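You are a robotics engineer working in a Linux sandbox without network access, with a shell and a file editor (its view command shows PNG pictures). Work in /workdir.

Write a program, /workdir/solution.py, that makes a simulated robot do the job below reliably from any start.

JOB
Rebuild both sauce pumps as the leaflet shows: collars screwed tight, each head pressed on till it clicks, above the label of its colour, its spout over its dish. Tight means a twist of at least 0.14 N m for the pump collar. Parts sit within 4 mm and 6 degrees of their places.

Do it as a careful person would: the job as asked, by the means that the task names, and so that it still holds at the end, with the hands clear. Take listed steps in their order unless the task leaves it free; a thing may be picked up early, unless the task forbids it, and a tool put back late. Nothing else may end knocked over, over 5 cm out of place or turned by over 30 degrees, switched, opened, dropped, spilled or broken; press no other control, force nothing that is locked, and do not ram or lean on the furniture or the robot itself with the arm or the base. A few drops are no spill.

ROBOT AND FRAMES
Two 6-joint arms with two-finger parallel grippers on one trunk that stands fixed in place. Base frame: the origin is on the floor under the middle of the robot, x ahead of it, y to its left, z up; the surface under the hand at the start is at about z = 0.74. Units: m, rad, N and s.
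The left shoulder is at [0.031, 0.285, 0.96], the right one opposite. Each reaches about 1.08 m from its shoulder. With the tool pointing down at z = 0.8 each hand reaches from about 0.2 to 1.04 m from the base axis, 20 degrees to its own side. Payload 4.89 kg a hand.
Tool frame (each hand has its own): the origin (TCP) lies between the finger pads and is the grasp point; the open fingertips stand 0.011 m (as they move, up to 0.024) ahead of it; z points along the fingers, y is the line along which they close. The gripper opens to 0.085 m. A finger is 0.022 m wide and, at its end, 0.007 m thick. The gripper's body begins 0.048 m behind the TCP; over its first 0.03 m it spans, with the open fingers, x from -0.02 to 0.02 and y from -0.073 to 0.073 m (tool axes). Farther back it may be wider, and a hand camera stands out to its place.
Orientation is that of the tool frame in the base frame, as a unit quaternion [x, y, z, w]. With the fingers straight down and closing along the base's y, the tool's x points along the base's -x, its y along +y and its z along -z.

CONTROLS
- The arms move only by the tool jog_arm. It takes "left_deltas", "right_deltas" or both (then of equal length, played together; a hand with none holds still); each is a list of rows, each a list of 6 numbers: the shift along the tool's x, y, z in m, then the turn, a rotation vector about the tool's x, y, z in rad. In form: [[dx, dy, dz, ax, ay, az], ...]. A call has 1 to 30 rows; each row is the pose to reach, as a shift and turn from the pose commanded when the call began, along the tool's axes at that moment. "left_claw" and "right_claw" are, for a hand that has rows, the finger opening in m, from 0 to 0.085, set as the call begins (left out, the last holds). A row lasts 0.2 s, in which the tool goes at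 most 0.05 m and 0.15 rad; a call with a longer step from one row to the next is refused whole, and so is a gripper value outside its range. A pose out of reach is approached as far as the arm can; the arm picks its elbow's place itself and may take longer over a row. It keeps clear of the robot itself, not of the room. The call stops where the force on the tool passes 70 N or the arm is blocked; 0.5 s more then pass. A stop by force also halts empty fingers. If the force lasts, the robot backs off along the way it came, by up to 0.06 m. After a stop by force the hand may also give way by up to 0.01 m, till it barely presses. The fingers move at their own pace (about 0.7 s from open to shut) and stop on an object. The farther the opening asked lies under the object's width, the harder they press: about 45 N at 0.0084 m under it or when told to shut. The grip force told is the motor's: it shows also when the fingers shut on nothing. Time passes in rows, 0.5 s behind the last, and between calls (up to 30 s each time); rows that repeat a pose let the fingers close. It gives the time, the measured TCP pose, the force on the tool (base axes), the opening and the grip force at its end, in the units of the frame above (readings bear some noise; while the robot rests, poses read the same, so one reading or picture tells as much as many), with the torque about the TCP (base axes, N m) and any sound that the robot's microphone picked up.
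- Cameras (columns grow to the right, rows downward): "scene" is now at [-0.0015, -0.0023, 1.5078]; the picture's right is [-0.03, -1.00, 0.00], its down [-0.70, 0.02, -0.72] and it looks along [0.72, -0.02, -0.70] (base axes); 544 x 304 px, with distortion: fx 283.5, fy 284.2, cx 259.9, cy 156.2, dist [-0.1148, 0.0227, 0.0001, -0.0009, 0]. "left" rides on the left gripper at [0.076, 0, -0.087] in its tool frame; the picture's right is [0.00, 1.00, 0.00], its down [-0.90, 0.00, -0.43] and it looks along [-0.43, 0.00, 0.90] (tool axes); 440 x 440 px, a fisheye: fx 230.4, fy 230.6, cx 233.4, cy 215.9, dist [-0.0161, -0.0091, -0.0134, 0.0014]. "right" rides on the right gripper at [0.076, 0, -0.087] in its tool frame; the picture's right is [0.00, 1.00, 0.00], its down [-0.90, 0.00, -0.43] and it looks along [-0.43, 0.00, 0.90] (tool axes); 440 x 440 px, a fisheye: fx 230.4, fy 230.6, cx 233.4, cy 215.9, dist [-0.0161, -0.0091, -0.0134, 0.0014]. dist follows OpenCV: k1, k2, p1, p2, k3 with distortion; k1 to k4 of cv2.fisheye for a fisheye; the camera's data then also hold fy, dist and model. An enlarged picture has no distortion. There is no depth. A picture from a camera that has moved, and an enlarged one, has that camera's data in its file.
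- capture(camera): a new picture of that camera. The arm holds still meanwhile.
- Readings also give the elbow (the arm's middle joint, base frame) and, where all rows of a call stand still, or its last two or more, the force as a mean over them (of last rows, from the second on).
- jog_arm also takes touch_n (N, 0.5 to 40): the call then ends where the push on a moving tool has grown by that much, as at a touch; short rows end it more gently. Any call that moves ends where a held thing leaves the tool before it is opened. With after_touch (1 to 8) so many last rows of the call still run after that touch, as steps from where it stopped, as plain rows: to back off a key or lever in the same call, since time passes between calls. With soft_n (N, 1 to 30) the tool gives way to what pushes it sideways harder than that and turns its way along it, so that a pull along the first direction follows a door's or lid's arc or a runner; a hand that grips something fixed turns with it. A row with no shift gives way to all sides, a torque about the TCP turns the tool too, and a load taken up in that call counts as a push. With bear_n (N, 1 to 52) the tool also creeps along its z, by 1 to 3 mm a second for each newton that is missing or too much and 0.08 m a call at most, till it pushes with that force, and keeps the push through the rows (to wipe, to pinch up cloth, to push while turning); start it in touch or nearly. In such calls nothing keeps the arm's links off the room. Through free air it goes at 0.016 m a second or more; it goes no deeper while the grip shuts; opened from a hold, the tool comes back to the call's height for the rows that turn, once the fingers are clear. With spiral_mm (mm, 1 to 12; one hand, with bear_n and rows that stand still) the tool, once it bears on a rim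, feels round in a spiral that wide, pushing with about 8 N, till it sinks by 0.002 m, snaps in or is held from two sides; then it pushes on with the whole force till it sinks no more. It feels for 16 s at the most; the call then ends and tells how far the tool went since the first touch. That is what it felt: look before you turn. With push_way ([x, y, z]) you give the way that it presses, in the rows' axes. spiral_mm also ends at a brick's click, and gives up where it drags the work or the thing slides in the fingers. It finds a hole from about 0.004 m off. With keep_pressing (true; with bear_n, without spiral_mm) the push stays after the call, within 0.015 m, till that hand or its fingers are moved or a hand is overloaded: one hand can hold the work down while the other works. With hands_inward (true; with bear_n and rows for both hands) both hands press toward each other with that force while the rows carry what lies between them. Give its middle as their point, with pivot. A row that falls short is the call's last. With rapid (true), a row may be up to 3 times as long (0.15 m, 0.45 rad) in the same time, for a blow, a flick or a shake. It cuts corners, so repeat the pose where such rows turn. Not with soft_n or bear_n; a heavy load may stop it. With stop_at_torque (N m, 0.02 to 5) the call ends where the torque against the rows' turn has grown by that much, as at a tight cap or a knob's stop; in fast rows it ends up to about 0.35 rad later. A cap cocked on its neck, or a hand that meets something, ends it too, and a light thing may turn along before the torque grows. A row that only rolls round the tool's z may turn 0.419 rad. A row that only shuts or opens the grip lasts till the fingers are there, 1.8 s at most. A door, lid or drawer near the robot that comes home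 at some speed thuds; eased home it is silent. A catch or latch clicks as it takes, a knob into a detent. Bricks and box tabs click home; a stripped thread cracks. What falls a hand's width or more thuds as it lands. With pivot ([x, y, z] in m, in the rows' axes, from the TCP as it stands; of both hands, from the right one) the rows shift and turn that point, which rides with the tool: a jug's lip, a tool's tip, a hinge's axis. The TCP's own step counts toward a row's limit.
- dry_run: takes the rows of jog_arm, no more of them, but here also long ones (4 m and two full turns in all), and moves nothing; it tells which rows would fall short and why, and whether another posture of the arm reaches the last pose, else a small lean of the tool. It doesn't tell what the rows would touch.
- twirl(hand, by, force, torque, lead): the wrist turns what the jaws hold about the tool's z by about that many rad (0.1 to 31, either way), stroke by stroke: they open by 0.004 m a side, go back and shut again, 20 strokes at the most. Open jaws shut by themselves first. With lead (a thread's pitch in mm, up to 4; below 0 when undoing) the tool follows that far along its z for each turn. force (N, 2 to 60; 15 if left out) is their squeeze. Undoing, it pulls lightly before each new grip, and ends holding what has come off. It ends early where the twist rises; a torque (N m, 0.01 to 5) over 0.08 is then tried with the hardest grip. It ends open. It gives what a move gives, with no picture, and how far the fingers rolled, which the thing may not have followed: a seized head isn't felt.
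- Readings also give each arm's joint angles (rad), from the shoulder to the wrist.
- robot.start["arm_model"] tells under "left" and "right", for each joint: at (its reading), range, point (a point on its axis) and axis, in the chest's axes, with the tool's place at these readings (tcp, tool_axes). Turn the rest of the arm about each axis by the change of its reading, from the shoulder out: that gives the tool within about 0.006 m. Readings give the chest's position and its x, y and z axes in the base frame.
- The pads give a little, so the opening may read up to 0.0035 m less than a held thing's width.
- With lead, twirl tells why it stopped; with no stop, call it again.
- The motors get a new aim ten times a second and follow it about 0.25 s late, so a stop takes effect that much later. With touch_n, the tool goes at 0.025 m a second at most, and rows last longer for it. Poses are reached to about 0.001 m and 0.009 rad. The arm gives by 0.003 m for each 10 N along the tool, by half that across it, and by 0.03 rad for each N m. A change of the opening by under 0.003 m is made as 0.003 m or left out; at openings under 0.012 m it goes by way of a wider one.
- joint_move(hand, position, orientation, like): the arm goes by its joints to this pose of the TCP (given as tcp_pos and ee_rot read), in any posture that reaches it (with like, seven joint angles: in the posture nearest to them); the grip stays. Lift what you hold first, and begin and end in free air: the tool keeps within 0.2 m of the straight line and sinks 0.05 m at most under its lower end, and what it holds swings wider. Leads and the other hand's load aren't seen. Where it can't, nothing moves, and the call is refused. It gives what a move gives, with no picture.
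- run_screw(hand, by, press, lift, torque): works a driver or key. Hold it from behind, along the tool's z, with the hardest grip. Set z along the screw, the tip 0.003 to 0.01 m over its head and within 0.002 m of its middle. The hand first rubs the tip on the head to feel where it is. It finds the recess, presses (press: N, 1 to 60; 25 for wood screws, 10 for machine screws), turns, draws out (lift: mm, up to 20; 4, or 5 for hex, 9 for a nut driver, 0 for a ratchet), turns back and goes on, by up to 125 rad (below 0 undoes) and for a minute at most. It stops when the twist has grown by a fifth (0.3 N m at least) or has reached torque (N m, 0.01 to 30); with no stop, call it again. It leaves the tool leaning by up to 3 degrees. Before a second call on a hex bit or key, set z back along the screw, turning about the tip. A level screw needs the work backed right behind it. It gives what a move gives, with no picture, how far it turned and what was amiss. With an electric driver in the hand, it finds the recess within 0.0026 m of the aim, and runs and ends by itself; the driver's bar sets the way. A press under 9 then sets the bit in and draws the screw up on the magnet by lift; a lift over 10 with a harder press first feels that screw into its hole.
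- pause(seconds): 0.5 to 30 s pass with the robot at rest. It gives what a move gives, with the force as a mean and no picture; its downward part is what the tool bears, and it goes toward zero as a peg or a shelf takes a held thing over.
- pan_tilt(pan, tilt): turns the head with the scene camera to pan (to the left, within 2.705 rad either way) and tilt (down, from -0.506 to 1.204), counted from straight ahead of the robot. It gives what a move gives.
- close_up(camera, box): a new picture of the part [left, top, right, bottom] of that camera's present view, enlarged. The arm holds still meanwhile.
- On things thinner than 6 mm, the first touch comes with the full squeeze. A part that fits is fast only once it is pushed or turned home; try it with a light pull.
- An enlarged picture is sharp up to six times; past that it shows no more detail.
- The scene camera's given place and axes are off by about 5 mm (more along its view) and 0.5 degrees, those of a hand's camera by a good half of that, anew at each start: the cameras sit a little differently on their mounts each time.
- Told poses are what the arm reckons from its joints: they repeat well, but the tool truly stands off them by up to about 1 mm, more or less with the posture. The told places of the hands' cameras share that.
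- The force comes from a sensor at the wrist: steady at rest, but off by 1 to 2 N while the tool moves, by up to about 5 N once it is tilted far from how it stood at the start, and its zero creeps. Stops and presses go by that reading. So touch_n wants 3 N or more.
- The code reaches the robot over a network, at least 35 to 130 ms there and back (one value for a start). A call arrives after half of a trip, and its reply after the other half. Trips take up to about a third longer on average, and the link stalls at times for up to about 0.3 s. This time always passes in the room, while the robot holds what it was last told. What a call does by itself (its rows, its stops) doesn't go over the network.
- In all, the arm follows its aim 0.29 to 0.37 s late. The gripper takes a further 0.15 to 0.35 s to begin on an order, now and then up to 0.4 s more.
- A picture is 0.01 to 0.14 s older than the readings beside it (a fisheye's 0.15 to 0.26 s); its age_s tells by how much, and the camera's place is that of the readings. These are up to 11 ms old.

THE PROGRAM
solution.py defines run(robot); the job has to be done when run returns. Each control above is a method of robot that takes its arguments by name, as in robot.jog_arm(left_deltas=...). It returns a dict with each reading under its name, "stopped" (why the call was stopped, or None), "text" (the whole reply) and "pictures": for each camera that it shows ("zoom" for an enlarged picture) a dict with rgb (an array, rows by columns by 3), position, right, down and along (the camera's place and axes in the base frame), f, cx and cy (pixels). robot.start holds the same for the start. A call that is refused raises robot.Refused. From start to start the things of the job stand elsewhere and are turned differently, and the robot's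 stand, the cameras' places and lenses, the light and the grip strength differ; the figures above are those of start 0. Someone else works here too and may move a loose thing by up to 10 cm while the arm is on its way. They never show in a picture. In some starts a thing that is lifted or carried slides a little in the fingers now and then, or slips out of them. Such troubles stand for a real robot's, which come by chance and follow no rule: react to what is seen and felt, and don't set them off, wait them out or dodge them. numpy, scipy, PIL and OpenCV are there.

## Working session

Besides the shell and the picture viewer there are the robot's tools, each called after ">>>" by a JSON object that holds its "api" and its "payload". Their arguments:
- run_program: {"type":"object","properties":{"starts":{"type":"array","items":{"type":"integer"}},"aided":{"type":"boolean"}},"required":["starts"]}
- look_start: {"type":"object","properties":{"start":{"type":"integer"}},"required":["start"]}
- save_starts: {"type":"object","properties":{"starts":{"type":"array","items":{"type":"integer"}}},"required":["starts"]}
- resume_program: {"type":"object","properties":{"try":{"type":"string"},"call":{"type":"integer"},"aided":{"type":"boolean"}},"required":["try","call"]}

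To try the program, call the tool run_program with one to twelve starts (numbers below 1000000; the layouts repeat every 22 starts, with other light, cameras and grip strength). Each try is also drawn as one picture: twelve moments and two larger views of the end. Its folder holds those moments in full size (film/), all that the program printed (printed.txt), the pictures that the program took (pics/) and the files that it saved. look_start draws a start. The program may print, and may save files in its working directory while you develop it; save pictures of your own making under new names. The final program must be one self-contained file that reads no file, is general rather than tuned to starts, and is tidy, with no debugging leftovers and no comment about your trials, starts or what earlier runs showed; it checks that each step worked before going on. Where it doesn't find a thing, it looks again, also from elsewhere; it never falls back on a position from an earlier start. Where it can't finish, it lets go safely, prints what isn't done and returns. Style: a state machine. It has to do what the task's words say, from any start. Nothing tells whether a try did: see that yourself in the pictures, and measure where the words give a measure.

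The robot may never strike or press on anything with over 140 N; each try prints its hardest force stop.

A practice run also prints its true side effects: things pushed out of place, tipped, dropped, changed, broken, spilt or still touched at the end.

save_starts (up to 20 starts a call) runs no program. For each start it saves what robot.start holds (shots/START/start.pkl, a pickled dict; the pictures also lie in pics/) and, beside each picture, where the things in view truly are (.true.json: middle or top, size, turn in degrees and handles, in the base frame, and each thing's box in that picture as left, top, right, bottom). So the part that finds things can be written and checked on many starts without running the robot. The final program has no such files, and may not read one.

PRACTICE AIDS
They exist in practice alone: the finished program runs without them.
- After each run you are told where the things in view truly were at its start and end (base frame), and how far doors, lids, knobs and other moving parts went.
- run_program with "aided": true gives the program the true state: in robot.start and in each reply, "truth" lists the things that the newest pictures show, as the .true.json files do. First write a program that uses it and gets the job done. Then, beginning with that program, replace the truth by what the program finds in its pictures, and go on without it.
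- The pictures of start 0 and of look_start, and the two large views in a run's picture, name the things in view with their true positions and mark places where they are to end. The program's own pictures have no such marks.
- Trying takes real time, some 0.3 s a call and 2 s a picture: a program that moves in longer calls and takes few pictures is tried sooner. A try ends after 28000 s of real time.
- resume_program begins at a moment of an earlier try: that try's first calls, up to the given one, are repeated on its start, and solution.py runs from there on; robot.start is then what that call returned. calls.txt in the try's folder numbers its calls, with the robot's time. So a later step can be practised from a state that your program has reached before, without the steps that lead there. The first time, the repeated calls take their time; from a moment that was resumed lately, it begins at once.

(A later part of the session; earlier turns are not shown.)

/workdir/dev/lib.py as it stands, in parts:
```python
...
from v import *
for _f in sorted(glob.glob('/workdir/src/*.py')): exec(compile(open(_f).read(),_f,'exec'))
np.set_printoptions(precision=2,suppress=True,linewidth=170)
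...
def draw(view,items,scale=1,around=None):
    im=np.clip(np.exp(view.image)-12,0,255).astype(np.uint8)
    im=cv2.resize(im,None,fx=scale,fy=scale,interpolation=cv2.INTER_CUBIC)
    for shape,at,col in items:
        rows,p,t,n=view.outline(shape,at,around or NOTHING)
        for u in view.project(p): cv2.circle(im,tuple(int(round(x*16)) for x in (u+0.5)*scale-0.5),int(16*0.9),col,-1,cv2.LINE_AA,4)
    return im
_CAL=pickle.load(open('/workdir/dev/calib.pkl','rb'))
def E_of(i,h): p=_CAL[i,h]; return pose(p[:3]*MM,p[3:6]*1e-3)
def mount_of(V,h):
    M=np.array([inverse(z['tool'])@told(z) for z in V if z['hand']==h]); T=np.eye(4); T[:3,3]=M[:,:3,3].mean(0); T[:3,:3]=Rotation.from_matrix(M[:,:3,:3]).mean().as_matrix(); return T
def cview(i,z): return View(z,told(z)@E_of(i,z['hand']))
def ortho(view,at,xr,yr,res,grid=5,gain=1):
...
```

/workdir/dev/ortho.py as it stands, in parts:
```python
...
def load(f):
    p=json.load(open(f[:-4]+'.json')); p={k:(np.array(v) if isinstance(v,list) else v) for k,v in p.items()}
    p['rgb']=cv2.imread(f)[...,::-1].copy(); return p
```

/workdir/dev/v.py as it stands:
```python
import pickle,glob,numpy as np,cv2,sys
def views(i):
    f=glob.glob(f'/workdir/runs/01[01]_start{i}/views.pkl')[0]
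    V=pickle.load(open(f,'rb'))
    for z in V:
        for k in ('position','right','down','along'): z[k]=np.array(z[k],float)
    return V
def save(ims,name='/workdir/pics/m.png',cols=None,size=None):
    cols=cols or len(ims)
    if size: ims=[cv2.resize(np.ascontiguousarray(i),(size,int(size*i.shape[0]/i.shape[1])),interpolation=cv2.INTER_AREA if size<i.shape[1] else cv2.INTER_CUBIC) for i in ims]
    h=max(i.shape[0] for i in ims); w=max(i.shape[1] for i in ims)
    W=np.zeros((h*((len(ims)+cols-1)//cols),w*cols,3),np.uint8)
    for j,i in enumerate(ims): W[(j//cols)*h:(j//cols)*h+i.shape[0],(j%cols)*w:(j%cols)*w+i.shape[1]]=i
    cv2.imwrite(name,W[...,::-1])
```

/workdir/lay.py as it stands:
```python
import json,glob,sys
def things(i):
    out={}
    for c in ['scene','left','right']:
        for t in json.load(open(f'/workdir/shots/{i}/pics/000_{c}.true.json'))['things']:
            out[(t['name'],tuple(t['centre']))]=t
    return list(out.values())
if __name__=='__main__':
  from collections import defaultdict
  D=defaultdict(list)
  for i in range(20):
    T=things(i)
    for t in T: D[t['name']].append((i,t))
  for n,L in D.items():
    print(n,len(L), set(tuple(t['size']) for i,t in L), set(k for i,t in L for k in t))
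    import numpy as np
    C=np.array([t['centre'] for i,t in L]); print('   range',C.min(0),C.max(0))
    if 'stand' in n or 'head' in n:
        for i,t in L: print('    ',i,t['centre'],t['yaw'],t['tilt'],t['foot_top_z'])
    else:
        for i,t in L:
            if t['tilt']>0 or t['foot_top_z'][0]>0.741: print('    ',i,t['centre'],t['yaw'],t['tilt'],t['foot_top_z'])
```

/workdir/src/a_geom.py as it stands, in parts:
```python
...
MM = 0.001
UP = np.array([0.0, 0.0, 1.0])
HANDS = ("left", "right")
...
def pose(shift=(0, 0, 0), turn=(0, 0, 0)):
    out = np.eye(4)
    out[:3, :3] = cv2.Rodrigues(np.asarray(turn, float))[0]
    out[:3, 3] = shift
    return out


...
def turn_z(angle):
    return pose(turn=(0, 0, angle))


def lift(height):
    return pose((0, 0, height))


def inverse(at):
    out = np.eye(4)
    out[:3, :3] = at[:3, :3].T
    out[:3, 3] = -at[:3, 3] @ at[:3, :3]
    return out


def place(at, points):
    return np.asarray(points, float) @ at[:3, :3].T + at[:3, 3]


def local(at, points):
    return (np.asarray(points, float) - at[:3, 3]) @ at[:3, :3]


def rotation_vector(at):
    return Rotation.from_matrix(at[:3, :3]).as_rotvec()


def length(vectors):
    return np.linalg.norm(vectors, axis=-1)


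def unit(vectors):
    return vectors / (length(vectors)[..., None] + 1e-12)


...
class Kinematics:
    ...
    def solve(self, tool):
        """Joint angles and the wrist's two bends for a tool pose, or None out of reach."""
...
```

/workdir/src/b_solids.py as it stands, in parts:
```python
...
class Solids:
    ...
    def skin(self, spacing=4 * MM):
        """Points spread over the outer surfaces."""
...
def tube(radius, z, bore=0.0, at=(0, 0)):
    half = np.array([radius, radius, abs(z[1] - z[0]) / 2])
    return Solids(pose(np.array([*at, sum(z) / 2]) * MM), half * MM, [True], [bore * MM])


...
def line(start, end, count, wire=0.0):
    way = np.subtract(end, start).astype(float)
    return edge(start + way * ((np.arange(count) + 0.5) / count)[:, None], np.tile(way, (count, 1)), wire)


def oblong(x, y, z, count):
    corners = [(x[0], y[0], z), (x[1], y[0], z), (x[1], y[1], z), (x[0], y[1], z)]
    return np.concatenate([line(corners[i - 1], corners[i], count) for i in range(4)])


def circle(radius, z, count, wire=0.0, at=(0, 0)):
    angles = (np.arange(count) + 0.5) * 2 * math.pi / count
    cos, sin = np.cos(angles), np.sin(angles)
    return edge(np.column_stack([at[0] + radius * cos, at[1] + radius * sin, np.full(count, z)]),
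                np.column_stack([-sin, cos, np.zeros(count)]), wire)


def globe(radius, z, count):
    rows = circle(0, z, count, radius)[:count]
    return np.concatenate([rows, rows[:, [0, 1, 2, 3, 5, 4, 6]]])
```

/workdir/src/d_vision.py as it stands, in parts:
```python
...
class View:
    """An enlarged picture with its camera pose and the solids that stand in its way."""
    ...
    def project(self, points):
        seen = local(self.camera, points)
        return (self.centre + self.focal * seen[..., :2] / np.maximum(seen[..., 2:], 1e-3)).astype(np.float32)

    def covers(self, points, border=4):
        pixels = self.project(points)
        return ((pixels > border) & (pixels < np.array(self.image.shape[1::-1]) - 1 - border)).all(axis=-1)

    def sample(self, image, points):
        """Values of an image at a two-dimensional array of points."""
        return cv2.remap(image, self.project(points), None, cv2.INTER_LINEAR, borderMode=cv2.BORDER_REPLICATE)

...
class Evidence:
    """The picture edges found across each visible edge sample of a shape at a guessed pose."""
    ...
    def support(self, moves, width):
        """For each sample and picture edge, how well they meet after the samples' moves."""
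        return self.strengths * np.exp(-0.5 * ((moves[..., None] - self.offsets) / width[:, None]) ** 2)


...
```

View /workdir/pics/m.png

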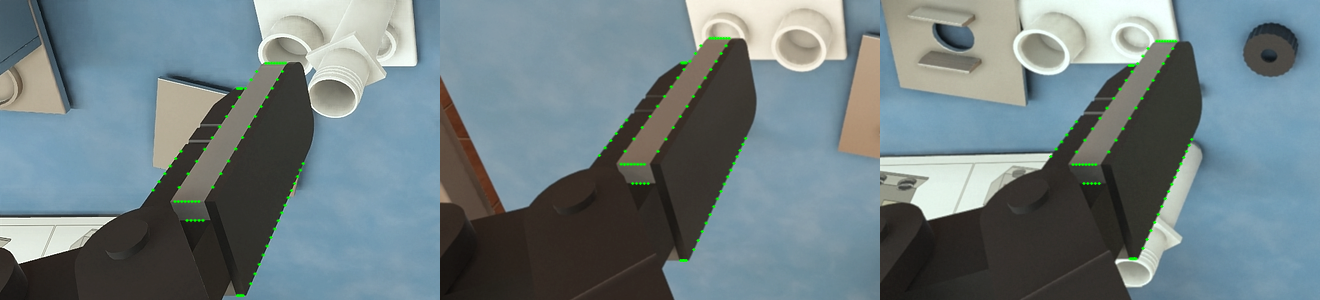

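```bash
cd /workdir/dev && cat > t3.py <<'E'
from lib import *
class S: pass
def shape():
    s=S(); s.solids=box((0,1),(0,1),(500,501))
    e=np.concatenate([line((11.45,43.9,-25),(11.45,43.9,6),12),line((11.45,49,-25),(11.45,49,6),12),line((11.45,44.5,-26.7),(11.45,48.5,-26.7),8),
      line((11.45,44,6.9),(11.45,48.5,6.9),8),line((-10.55,42.5,-25),(-10.55,42.5,3),16),line((-10.55,42.8,-26.65),(-10.55,44,-26.65),5),line((6.95,56.3,-21),(6.95,56.3,-11),6),line((6.95,53,4.8),(6.95,54.2,4.8),4),line((6.95,45,-26.65),(6.95,48,-26.65),5)])
    s.edges=np.concatenate([e,e*[1,-1,1,1,-1,1,1]]); return s
D=[]
for i in range(20):
  V=views(i)
  for h in HANDS:
    D.append((i,h,mount_of(V,h),[z for z in V if z['name'] in('fingerL','fingerR') and z['hand']==h]))
sh=shape(); C={}
for rot in (.005,.04,.015):
  out=[]
  for i,h,M,Z in D:
    vs=[View(z,M) for z in Z]
    f=Fit(sh,np.eye(4),vs,[3*MM,3*MM,4*MM,.005,.005,.005],pivot=M,reach=10*MM)
    f=Fit(sh,f.pose,vs,[3*MM,3*MM,4*MM,rot,rot,rot],reach=1.5*MM)
    Mf=inverse(f.pose)@M; Mr=M@E_of(i,h); d=inverse(Mr)@Mf; e=inverse(M)@Mf
    errs=[place(Mf@inverse(Mr),p)-p for p in (np.array([0,0,0.]),np.array([0,0,0.08]),np.array([0.05,0,0.3]))]
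    out.append(np.r_[np.concatenate(errs)*1000,rotation_vector(d)*1000,f.score,rotation_vector(e)*1000]); C[i,h]=np.r_[e[:3,3],rotation_vector(e)]*1000
  out=np.array(out); print(rot,'mean',out.mean(0)); print('sd  ',out.std(0))
pickle.dump(C,open('calibf.pkl','wb'))
E
python t3.py
```

```text
0.005 mean [-0.02 -0.02 -0.01 -0.07 -0.03 -0.01 -0.23 -0.02  0.02 -0.72 -0.46  0.64  0.88 -0.67 -0.49  0.19]
sd   [0.27 0.19 0.49 0.25 0.17 0.49 0.48 0.35 0.45 1.71 1.7  1.83 0.02 1.8  2.05 3.03]
0.04 mean [-0.02 -0.02 -0.02 -0.12 -0.04 -0.02 -0.39 -0.07  0.05 -1.23 -0.75  0.77  0.88 -1.18 -0.78  0.31]
sd   [0.27 0.19 0.49 0.27 0.17 0.49 0.49 0.31 0.47 1.55 1.48 1.9  0.02 3.   3.25 3.14]
0.015 mean [-0.02 -0.02 -0.01 -0.12 -0.04 -0.01 -0.37 -0.04  0.05 -1.16 -0.61  0.74  0.88 -1.11 -0.64  0.28]
sd   [0.27 0.19 0.49 0.26 0.17 0.49 0.45 0.3  0.47 1.5  1.49 1.89 0.01 2.76 2.92 3.11]
```

```bash
cd /workdir/dev && sed -i 's#dev/calib.pkl#dev/calibf.pkl#' lib.py
cat > t2.py <<'E'
from lib import *
import lay
print({t['name'] for i in range(20) for t in lay.things(i)})
def mosaic(i,h,res=1.5):
    V=views(i); xs=np.arange(1300,500,-res); ys=np.arange(780,-780,-res); Y,X=np.meshgrid(ys,xs); P=np.stack([X,Y,0*X+740+h],-1)*MM
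    acc=np.zeros(P.shape); W=np.zeros(P.shape[:2])
    for z in V:
        if z['name']!='survey': continue
        v=cview(i,z); u=v.project(P); w=v.covers(P)*np.exp(-((u-220)**2).sum(-1)/2/60**2); acc+=v.sample(v.image,P)*w[...,None]; W+=w
    return np.clip(np.exp(acc/(W[...,None]+1e-30))-12,0,255).astype(np.uint8)
save([mosaic(i,8,2) for i in (0,3,5,6,12,16)],cols=2)
E
python t2.py
```

```text
{'red pump head', 'pump spring', 'drip dish', 'pump piston', 'pump lid', 'twin pump stand', 'valve ball', 'pump collar', 'pump barrel', 'cream pump head'}
```

View /workdir/pics/m.png

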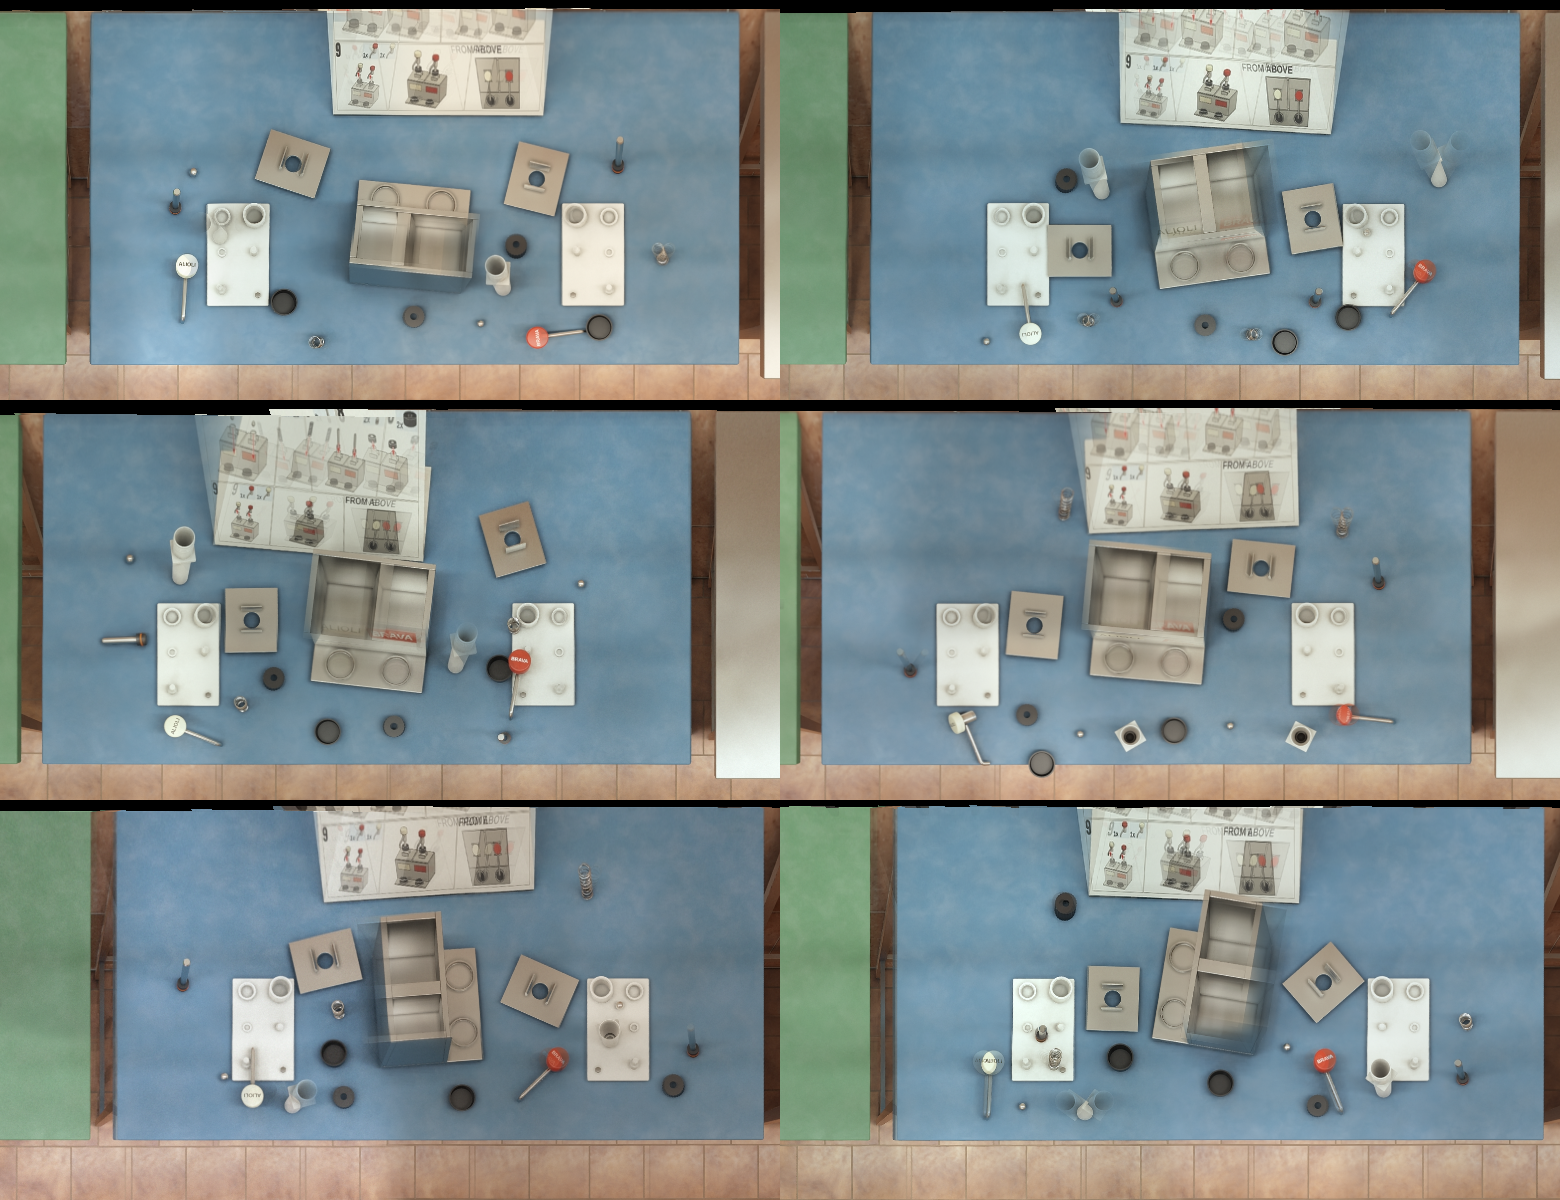

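```bash
cd /workdir/dev && cat >> lib.py <<'E'
import lay
def truth_of(i,V=None):
    out={}
    for t in lay.things(i)+[t for z in (V or views(i)) for t in z['truth']]:
        k=next((k for k in out if k[0]==t['name'] and length(np.subtract(k[1],t['centre']))<0.01),(t['name'],tuple(t['centre']))); out[k]=t
    return list(out.values())
E
cat > t2.py <<'E'
from lib import *
i=2; V=views(i); S=[z for z in V if z['name']=='survey']
ims=[]
for k in (2,4):
    ims.append(ortho(cview(i,S[k]),pose((0.8,0.35,0.748))@turn_z(-math.pi/2),(-170,70),(-130,130),0.45,grid=10))
for z in V:
    if z['name'].startswith('close') and 'head' in z['name']:
        t=z['target']; print(t)
        ims.append(ortho(cview(i,z),pose((*t['centre'][:2],0.7615))@turn_z(math.radians(t['yaw'])),(-40,40),(-70,70),0.24,grid=5))
save(ims)
Z=pickle.load(open('../runs/006_start1/ex3.pkl','rb')); print(type(Z),len(Z), [ (z.get('name') if isinstance(z,dict) else z[0]) for z in Z][:60] if isinstance(Z,list) else Z.keys())
E
python t2.py
```

```text
{'name': 'cream pump head', 'centre': [0.738, 0.511, 0.763], 'size': [0.04, 0.124, 0.046], 'yaw': 120.0, 'tilt': 0, 'foot_top_z': [0.74, 0.786]}
<class 'list'> 24 ['pump piston pre', 'pump piston side', 'pump piston held', 'pump piston under', 'pump spring pre', 'pump spring side', 'pump spring held', 'pump spring under', 'cream pump head pre', 'cream pump head side', 'cream pump head held', 'cream pump head under', 'pump collar pre', 'pump collar side', 'pump collar held', 'pump collar under', 'drip dish pre', 'drip dish side', 'drip dish held', 'drip dish under', 'pump barrel pre', 'pump barrel side', 'pump barrel held', 'pump barrel under']
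```

View /workdir/pics/m.png

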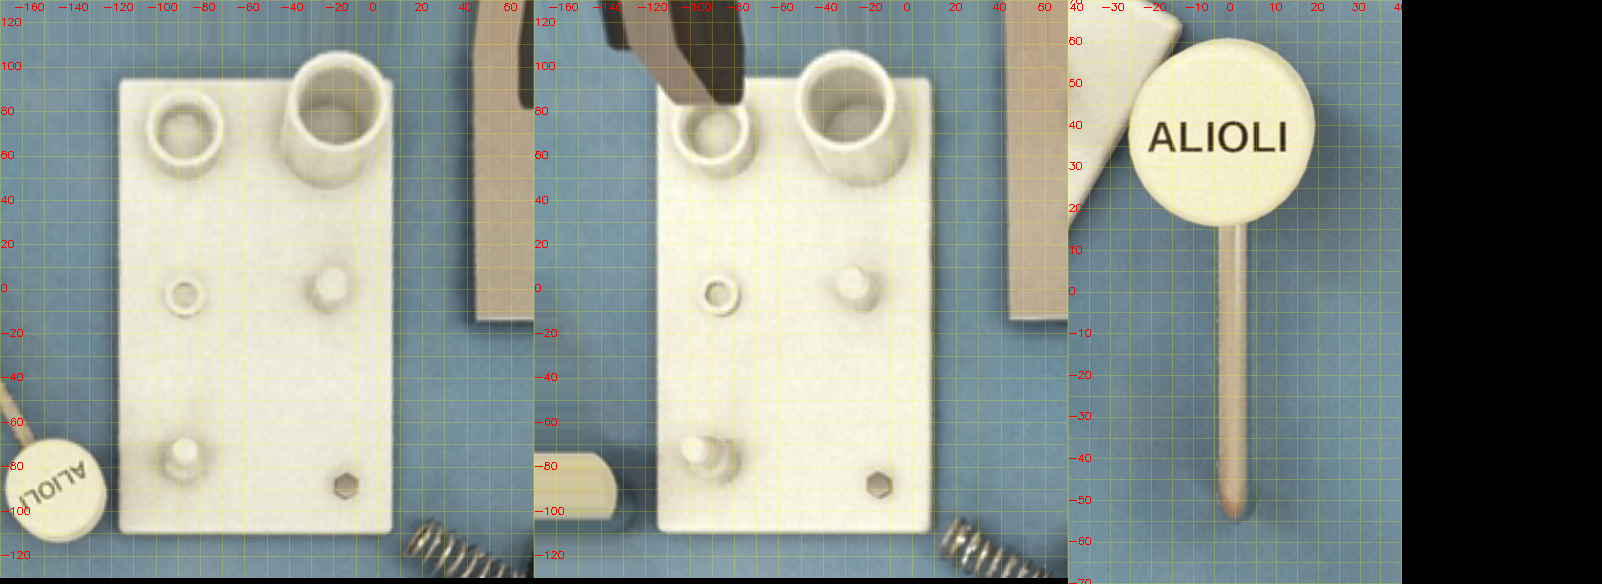

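```bash
cd /workdir/dev && cat > t2.py <<'E'
from lib import *
Z=pickle.load(open('../runs/006_start1/ex3.pkl','rb')); print(Z[0].keys())
get=lambda z: z['rgb'] if 'rgb' in z else z['pic']['rgb']
save([get(z) for z in Z if z['name'].endswith('side')]+[get(z) for z in Z if z['name'].endswith('held')]+[get(z) for z in Z if z['name'].endswith('under')],cols=6,size=300)
E
python t2.py
```

```text
dict_keys(['position', 'right', 'down', 'along', 'f', 'cx', 'cy', 'age_s', 'rgb', 'name', 'hand', 'box', 'last', 'truth'])
```

View /workdir/pics/m.png

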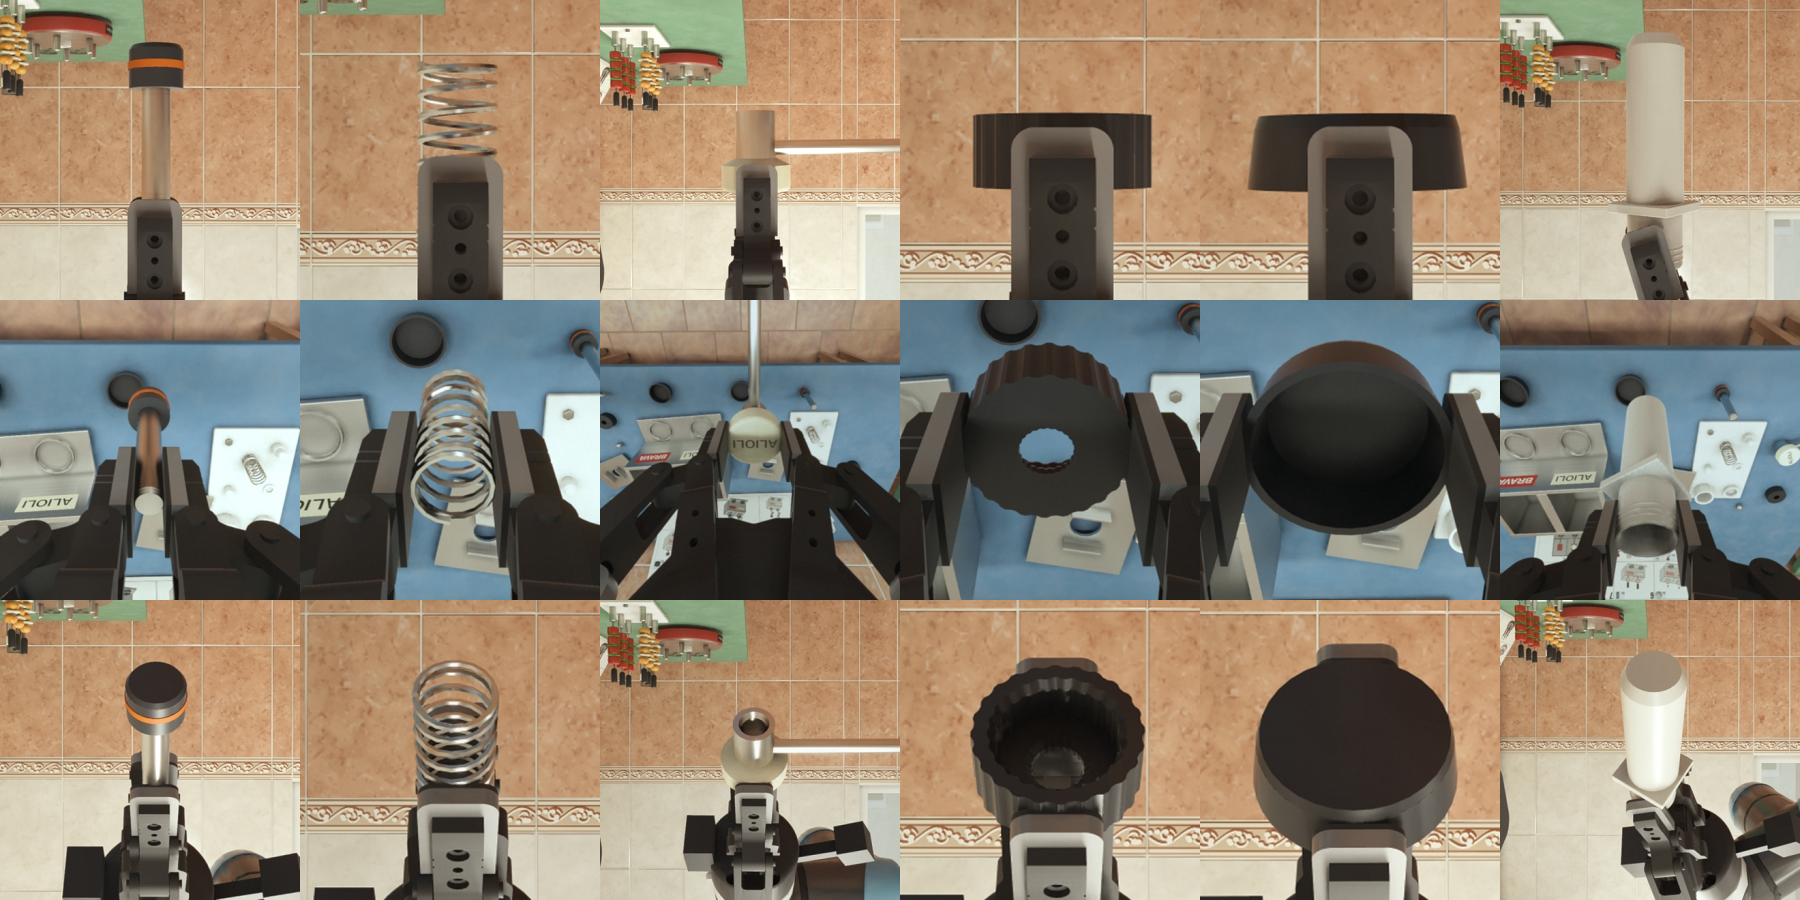

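```bash
cd /workdir && cat > src/c_shapes.py <<'E'
class Shape:
    """What a thing takes up and the edges it shows, in its own frame: z up, origin underneath."""

    def __init__(self, solids, edges):
        self.solids = sum(solids, NOTHING)
        self.edges = np.concatenate(edges)
        self.skin = self.solids.skin()


def sides(radius, z, count):
    return line((0, 0, z[0]), (0, 0, z[1]), count, radius)


def rack_shape(flip):
    cups = [(21, 33, 17, (31.5 * flip, 75)), (17, 16, 13, (-32.5 * flip, 75)), (9, 11, 6, (-32.5 * flip, 4)),
            (7, 20, 0, (31.5 * flip, 4)), (10, 18, 0, (-32.5 * flip, -71)), (5.5, 32, 0, (-32.5 * flip, -71)),
            (6, 12, 0, (39.5 * flip, -81))]
    return Shape([box((-62, 62), (-102, 102), (0, 8))] + [tube(r, (8, top), bore, at) for r, top, bore, at in cups],
                 [oblong((-61.5, 61.5), (-102, 102), 7, 20)]
                 + [circle(bore or r, top, 16, at=at) for r, top, bore, at in cups])


DISH = Shape([tube(25.8, (13, 17), 23.3), tube(24, (2, 13), 23), tube(23.5, (0, 2))],
             [circle(25.8, 17, 48), circle(23.35, 17, 48), circle(21.2, 2, 24)])
LID = Shape([box((-52, 52), (-64, 64), (7, 11), 15.5), box((-44, 44), (-54, 54), (0, 7), 20),
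             box((-20, 20), (19, 24), (11, 26)), box((-20, 20), (-24, -19), (11, 26))],
            [oblong((-52, 52), (-64, 64), 11, 24), circle(15.5, 11, 32),
             line((-20, 24, 26), (20, 24, 26), 8), line((-20, -24, 26), (20, -24, 26), 8)])
BARREL = Shape([tube(15, (5, 122), 12), tube(11, (0, 5)), box((-18, 18), (-18, 18), (88, 92), 12)],
               [circle(15, 122, 32), circle(12, 122, 32), oblong((-18, 18), (-18, 18), 92, 10),
                sides(15, (10, 85), 14), circle(15, 6, 24)])
BALL = Shape([tube(7.5, (4, 12)), tube(4.5, (0, 16))], [globe(8, 8, 20)])
SPRING = Shape([tube(11.25, (0, 50), 9.7)],
               [circle(11.25, 49.5, 32), circle(9.7, 49.5, 32), circle(11.25, 0.5, 32), sides(11.1, (3, 47), 16)])
PISTON = Shape([tube(11.25, (2, 19)), tube(9.5, (0, 2)), tube(6, (19, 87.5)), tube(4.7, (87.5, 89))],
               [circle(4.7, 89, 20), circle(6, 87.5, 16), circle(11.25, 19, 28), circle(11.4, 10.5, 28), circle(11.4, 7, 28),
                sides(6, (22, 85), 12), sides(11.25, (3, 18), 6)])
COLLAR = Shape([tube(20.3, (0, 17), 6.7)], [circle(20.4, 17, 90), circle(6.7, 17, 28), circle(20.4, 0, 45)])
HEAD = Shape([tube(19.8, (30, 43.5)), tube(17.5, (43.5, 46)), tube(11, (0, 30)),
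              bar((0, -11, 21.5), (0, -98, 21.5), 4), bar((0, -98, 21.5), (0, -100, 6), 4)],
             [circle(17.5, 43.5, 40, 2.5), circle(20, 31, 40), sides(20, (32, 43), 4), sides(11, (1, 24), 6), circle(11, 0, 16),
              line((0, -14, 21.5), (0, -92, 21.5), 20, 4)])
STAND = Shape([box((-112, 112), (-27, -17), (0, 105)), box((-112, 112), (93.5, 103.5), (0, 105)),
               box((-112, -102), (-17, 93.5), (0, 105)), box((102, 112), (-17, 93.5), (0, 105)),
               box((-10, 10), (-17, 93.5), (0, 105)), box((-112, 112), (-103.5, 93.5), (0, 12)),
               tube(29.5, (12, 15), 26.5, (-56, -64.5)), tube(29.5, (12, 15), 26.5, (56, -64.5))],
              [oblong((-112, 112), (-27, 103.5), 105, 20), oblong((-102, -10), (-17, 93.5), 105, 12),
               oblong((10, 102), (-17, 93.5), 105, 12), line((-112, -103.5, 12), (112, -103.5, 12), 20),
               line((-112, -103.5, 12), (-112, -27, 12), 10), line((112, -103.5, 12), (112, -27, 12), 10)]
              + [circle(radius, 15, 24, at=(x, -64.5)) for x in (-56, 56) for radius in (26.5, 29.5)])
RACKS = [rack_shape(1), rack_shape(-1)]
E
cd dev && python - <<'E'
s=open('lib.py').read()
s=s.replace("exec(compile(open(_f).read(),_f,'exec'))","exec(compile(open(_f).read().replace('self.edges = np.concatenate(edges)','self.edges = np.concatenate(edges); self.groups = np.repeat(np.arange(len(edges)),[len(e) for e in edges])'),_f,'exec'))")
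s+='''
SH={'drip dish':(DISH,(0,0,8.5)),'pump lid':(LID,(0,0,13)),'pump barrel':(BARREL,(0,0,61)),'valve ball':(BALL,(0,0,8)),'pump spring':(SPRING,(0,0,25)),'pump piston':(PISTON,(0,0,44.5)),'pump collar':(COLLAR,(0,0,8.5)),'red pump head':(HEAD,(0,-42,23)),'cream pump head':(HEAD,(0,-42,23)),'twin pump stand':(STAND,(0,0,52.5))}
def true_pose(t):
    """only for upright things"""
    T=pose((*t['centre'][:2],t['foot_top_z'][0]))@turn_z(math.radians(t['yaw'])); c=SH[t['name']][1]
    return T@pose((-c[0]*MM,-c[1]*MM,0))
'''
open('lib.py','w').write(s)
E
cat > dims.py <<'E'
from lib import *
from collections import defaultdict
R=defaultdict(list); ERR=defaultdict(list); ims=defaultdict(list)
only=sys.argv[1:] 
for i in range(20):
    V=views(i); sv=[cview(i,z) for z in V if z['name']=='survey']
    for z in V:
        if not z['name'].startswith('close'): continue
        t=z['target']; n=t['name']
        if t['tilt']>0 or (only and not any(o in n for o in only)): continue
        sh=SH[n][0]; g=true_pose(t); v=cview(i,z); vs=[v]+([s for s in sv if s.covers(g[:3,3])] if 'stand' in n or 'lid' in n else [])
        f=Fit(sh,g,vs,[2*MM,2*MM,0,0,0,0.02],reach=3*MM)
        if not f.count: continue
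        ERR[n[-4:]].append(np.r_[f.change[:2]*1000,f.change[5]*1000,f.score,(f.pose[:2,3]-g[:2,3])@unit(g[:2,3]-v.eye[:2])*1000])
        if len(ims[n[-4:]])<2: ims[n[-4:]].append(draw(v,[(sh,f.pose,(0,255,0))]))
        ev=Evidence(sh,f.pose,vs if len(vs)>1 else [v],NOTHING,2.5*MM); su=ev.support(np.zeros(ev.count),np.full(ev.count,1.0*MM)); k=su.argmax(1); o=ev.offsets[np.arange(ev.count),k]
        for r,nn,p,oo,w in zip(ev.rows,ev.normals@f.pose[:3,:3],local(f.pose,ev.points),o,su.max(1)):
            e=sh.edges[r]; tt=e[3:6]
            if abs(tt[2])>0.9 or (e[6] and n[-4:]=='ball'): out=unit(p-e[:3])
            else: out=np.cross(tt,UP)*(np.sign(e[6]) if e[6] and 'head' in n and sh.groups[r]==5 else 1)
            key=(n[-4:],sh.groups[r]) if not('stand' in n and sh.groups[r]<3 or 'lid' in n and sh.groups[r]==0 ) else (n[-4:],sh.groups[r],tuple(np.round(out[:2]).astype(int).tolist()))
            R[key].append((nn@out,nn[2],oo*1000,w))
for n,e in ERR.items(): e=np.array(e); print(n,len(e),'mean x,y,yaw,score,away',e.mean(0),'sd',e.std(0),'max',np.abs(e).max(0)[:3],'minscore',e[:,3].min().round(2))
for k in sorted(R,key=str):
    a=np.array(R[k]); w=a[:,3].copy()
    for _ in range(8):
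        A=a[:,:2]*w[:,None]**.5; s=np.linalg.solve(A.T@A+0.01*np.eye(2)*w.sum()*0.1,A.T@(a[:,2]*w**.5)); r=a[:,2]-a[:,:2]@s; w=a[:,3]/(1+(r/0.3)**2)
    print(*k,'out %.2f up %.2f'%tuple(s),'mad %.2f'%np.median(np.abs(r[a[:,3]>0.2])),'found %.2f'%((a[:,3]>0.3)&(abs(r)<0.4)).mean(),len(a))
save([x for l in ims.values() for x in l],cols=6 if not only else 4,size=300 if not only else 440)
E
python dims.py
```

```text
Traceback (most recent call last):
  File "/workdir/dev/dims.py", line 11, in <module>
    sh=SH[n][0]; g=true_pose(t); v=cview(i,z); vs=[v]+([s for s in sv if s.covers(g[:3,3])] if 'stand' in n or 'lid' in n else [])
       ~~^^^
KeyError: 'leaflet'
```

View /workdir/pics/m.png

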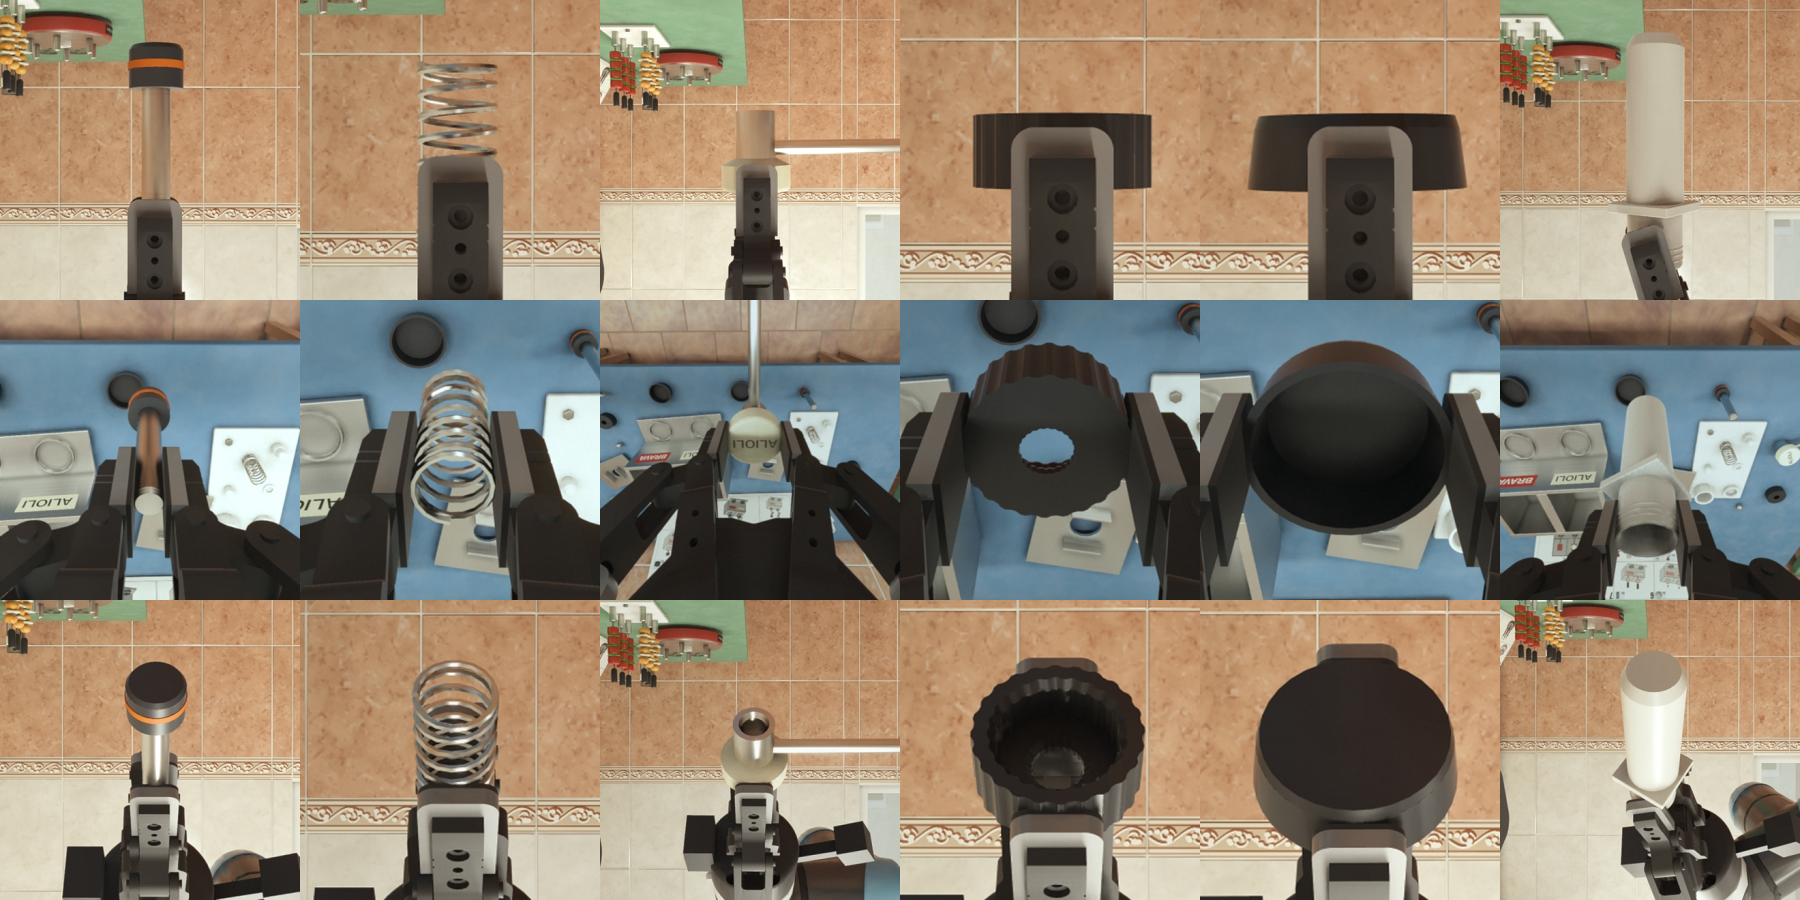

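```bash
cd /workdir/dev && sed -i "s/if t\['tilt'\]>0 or/if n not in SH or t['tilt']>0 or/" dims.py && python - <<'E'
from lib import *
seen=set()
for i in range(20):
    for t in truth_of(i):
        if t['name'] not in SH and i<6: print(i,t)
E
python dims.py
```

```text
5 {'name': 'alioli tub', 'centre': [0.915, -0.89, 0.762], 'size': [0.056, 0.056, 0.043], 'yaw': -90.0, 'tilt': 0, 'foot_top_z': [0.74, 0.783]}
5 {'name': 'leaflet', 'centre': [1.092, 0.136, 0.873], 'size': [0.42, 0.193, 0.265], 'yaw': -95.0, 'tilt': 0, 'foot_top_z': [0.74, 1.005]}
ring 35 mean x,y,yaw,score,away [ 0.22  0.07  0.    0.63 -0.  ] sd [0.51 0.78 0.   0.04 0.76] max [1.36 1.79 0.  ] minscore 0.53
dish 40 mean x,y,yaw,score,away [ 0.09 -0.03 -0.    0.53  0.49] sd [0.6  0.75 0.   0.03 0.59] max [1.63 2.08 0.  ] minscore 0.48
head 20 mean x,y,yaw,score,away [-0.19 -0.17  1.07  0.67  0.2 ] sd [0.67 0.47 8.76 0.06 0.51] max [ 1.89  0.88 23.67] minscore 0.54
rrel 40 mean x,y,yaw,score,away [-0.19 -0.09 -0.19  0.56 -1.2 ] sd [1.06 0.9  2.24 0.05 0.55] max [2.08 1.88 5.49] minscore 0.41
ston 38 mean x,y,yaw,score,away [ 0.06 -0.06 -0.    0.72 -0.15] sd [0.57 0.61 0.   0.03 0.56] max [1.26 1.74 0.  ] minscore 0.66
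ball 39 mean x,y,yaw,score,away [-0.13 -0.14 -0.    0.57 -0.02] sd [0.6  0.55 0.   0.07 0.69] max [1.43 1.6  0.  ] minscore 0.44
 lid 37 mean x,y,yaw,score,away [0.04 0.15 0.01 0.72 0.27] sd [0.58 0.62 4.75 0.05 0.61] max [1.43 2.14 8.53] minscore 0.58
llar 40 mean x,y,yaw,score,away [ 0.11  0.15 -0.    0.42 -0.2 ] sd [0.5  0.46 0.   0.03 0.37] max [1.57 1.44 0.  ] minscore 0.37
tand 20 mean x,y,yaw,score,away [ 0.01  0.2  -3.02  0.53  0.09] sd [0.5  0.71 3.83 0.03 0.58] max [ 1.66  1.67 10.35] minscore 0.47
 lid 0 (-1, 0) out 0.02 up -0.32 mad 0.25 found 0.66 3365
 lid 0 (0, -1) out 0.04 up -0.10 mad 0.22 found 0.73 3280
 lid 0 (0, 1) out 0.01 up -0.05 mad 0.21 found 0.77 3021
 lid 0 (1, 0) out -0.01 up -0.09 mad 0.23 found 0.67 3335
 lid 1 out 0.45 up -0.37 mad 0.35 found 0.56 4397
 lid 2 out 0.16 up 0.13 mad 0.26 found 0.62 1148
 lid 3 out -0.18 up 0.28 mad 0.38 found 0.42 1204
ball 0 out -0.06 up -0.10 mad 0.09 found 0.76 1506
dish 0 out 0.41 up -0.86 mad 0.14 found 0.94 1920
dish 1 out 0.34 up -0.75 mad 0.15 found 0.91 1920
dish 2 out 0.48 up 0.51 mad 0.14 found 0.86 729
head 0 out -0.18 up 0.05 mad 0.15 found 0.90 800
head 1 out 0.06 up 0.37 mad 0.06 found 0.95 411
head 2 out -0.02 up 0.00 mad 0.11 found 0.91 160
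head 4 out 0.16 up -0.43 mad 0.11 found 0.66 56
head 5 out -0.08 up 0.04 mad 0.14 found 0.80 752
llar 0 out 0.48 up 0.90 mad 0.24 found 0.78 3600
llar 1 out -0.13 up 0.58 mad 0.14 found 0.95 1120
llar 2 out 0.25 up 0.29 mad 0.24 found 0.78 888
ring 0 out -0.16 up -0.49 mad 0.24 found 0.74 1120
ring 1 out -0.02 up 0.01 mad 0.18 found 0.76 1120
ring 2 out -0.20 up 0.28 mad 0.22 found 0.73 611
ring 3 out -0.06 up 0.00 mad 0.14 found 0.89 1120
rrel 0 out 0.02 up 0.06 mad 0.19 found 0.78 1280
rrel 1 out -0.02 up -0.10 mad 0.16 found 0.72 1280
rrel 2 out 0.09 up 1.15 mad 0.27 found 0.54 1105
rrel 3 out 0.30 up 0.00 mad 0.12 found 0.96 724
rrel 4 out 0.05 up 1.71 mad 0.34 found 0.60 500
ston 0 out 0.11 up 0.42 mad 0.04 found 0.97 760
ston 1 out -0.05 up -0.23 mad 0.08 found 0.95 608
ston 2 out 0.18 up -0.29 mad 0.07 found 0.94 863
ston 3 out -0.04 up 0.55 mad 0.09 found 0.95 602
ston 4 out 0.19 up -0.24 mad 0.21 found 0.76 600
ston 5 out -0.04 up 0.00 mad 0.06 found 0.95 912
ston 6 out -0.01 up 0.00 mad 0.11 found 0.94 456
tand 0 (-1, 0) out -0.11 up -0.23 mad 0.26 found 0.66 968
tand 0 (0, -1) out 0.69 up -0.37 mad 0.38 found 0.13 1337
tand 0 (0, 1) out -0.23 up 0.09 mad 0.36 found 0.52 1010
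tand 0 (1, 0) out -0.10 up -0.05 mad 0.29 found 0.61 918
tand 1 (-1, 0) out 0.15 up -0.47 mad 0.26 found 0.67 640
tand 1 (0, -1) out 0.02 up -0.39 mad 0.43 found 0.15 820
tand 1 (0, 1) out 0.49 up -0.08 mad 0.38 found 0.49 669
tand 1 (1, 0) out 0.17 up -0.45 mad 0.25 found 0.69 694
tand 2 (-1, 0) out 0.15 up -0.47 mad 0.23 found 0.71 712
tand 2 (0, -1) out 0.11 up -0.33 mad 0.47 found 0.14 816
tand 2 (0, 1) out 0.36 up -0.02 mad 0.36 found 0.51 650
tand 2 (1, 0) out 0.15 up -0.33 mad 0.29 found 0.64 635
tand 3 out -0.17 up -0.27 mad 0.42 found 0.47 1333
tand 4 out 0.29 up -0.56 mad 0.39 found 0.49 561
tand 5 out -0.24 up -0.30 mad 0.33 found 0.54 546
tand 6 out 0.00 up 0.04 mad 0.54 found 0.37 1458
tand 7 out -0.10 up -0.02 mad 0.58 found 0.29 1465
tand 8 out 0.12 up -0.06 mad 0.55 found 0.36 1418
tand 9 out -0.16 up 0.45 mad 0.54 found 0.33 1423
```

```bash
cd /workdir/dev && cat > t2.py <<'E'
from lib import *
ims=[]
for i,h in ((3,105),(3,12),(5,105),(5,14)):
  V=views(i)
  z=[z for z in V if z['name']=='close twin pump stand'][0]; t=z['target']
  ims.append(ortho(cview(i,z),true_pose(t)@lift(h*MM),(-120,120),(-110,110),0.4,grid=10))
print(t,{t['name']:t['size'] for t in truth_of(i)})
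save(ims,cols=2)
E
python t2.py
```

```text
{'name': 'twin pump stand', 'centre': [0.828, 0.036, 0.792], 'size': [0.224, 0.207, 0.105], 'yaw': -97.0, 'tilt': 0, 'foot_top_z': [0.74, 0.845]} {'twin pump stand': [0.224, 0.207, 0.105], 'pump lid': [0.104, 0.128, 0.026], 'pump barrel': [0.036, 0.036, 0.122], 'pump spring': [0.023, 0.023, 0.05], 'pump piston': [0.023, 0.023, 0.089], 'drip dish': [0.052, 0.05, 0.017], 'pump collar': [0.042, 0.042, 0.017], 'cream pump head': [0.04, 0.124, 0.046], 'red pump head': [0.04, 0.124, 0.046], 'valve ball': [0.016, 0.016, 0.016], 'alioli tub': [0.056, 0.056, 0.043], 'leaflet': [0.42, 0.193, 0.265]}
```

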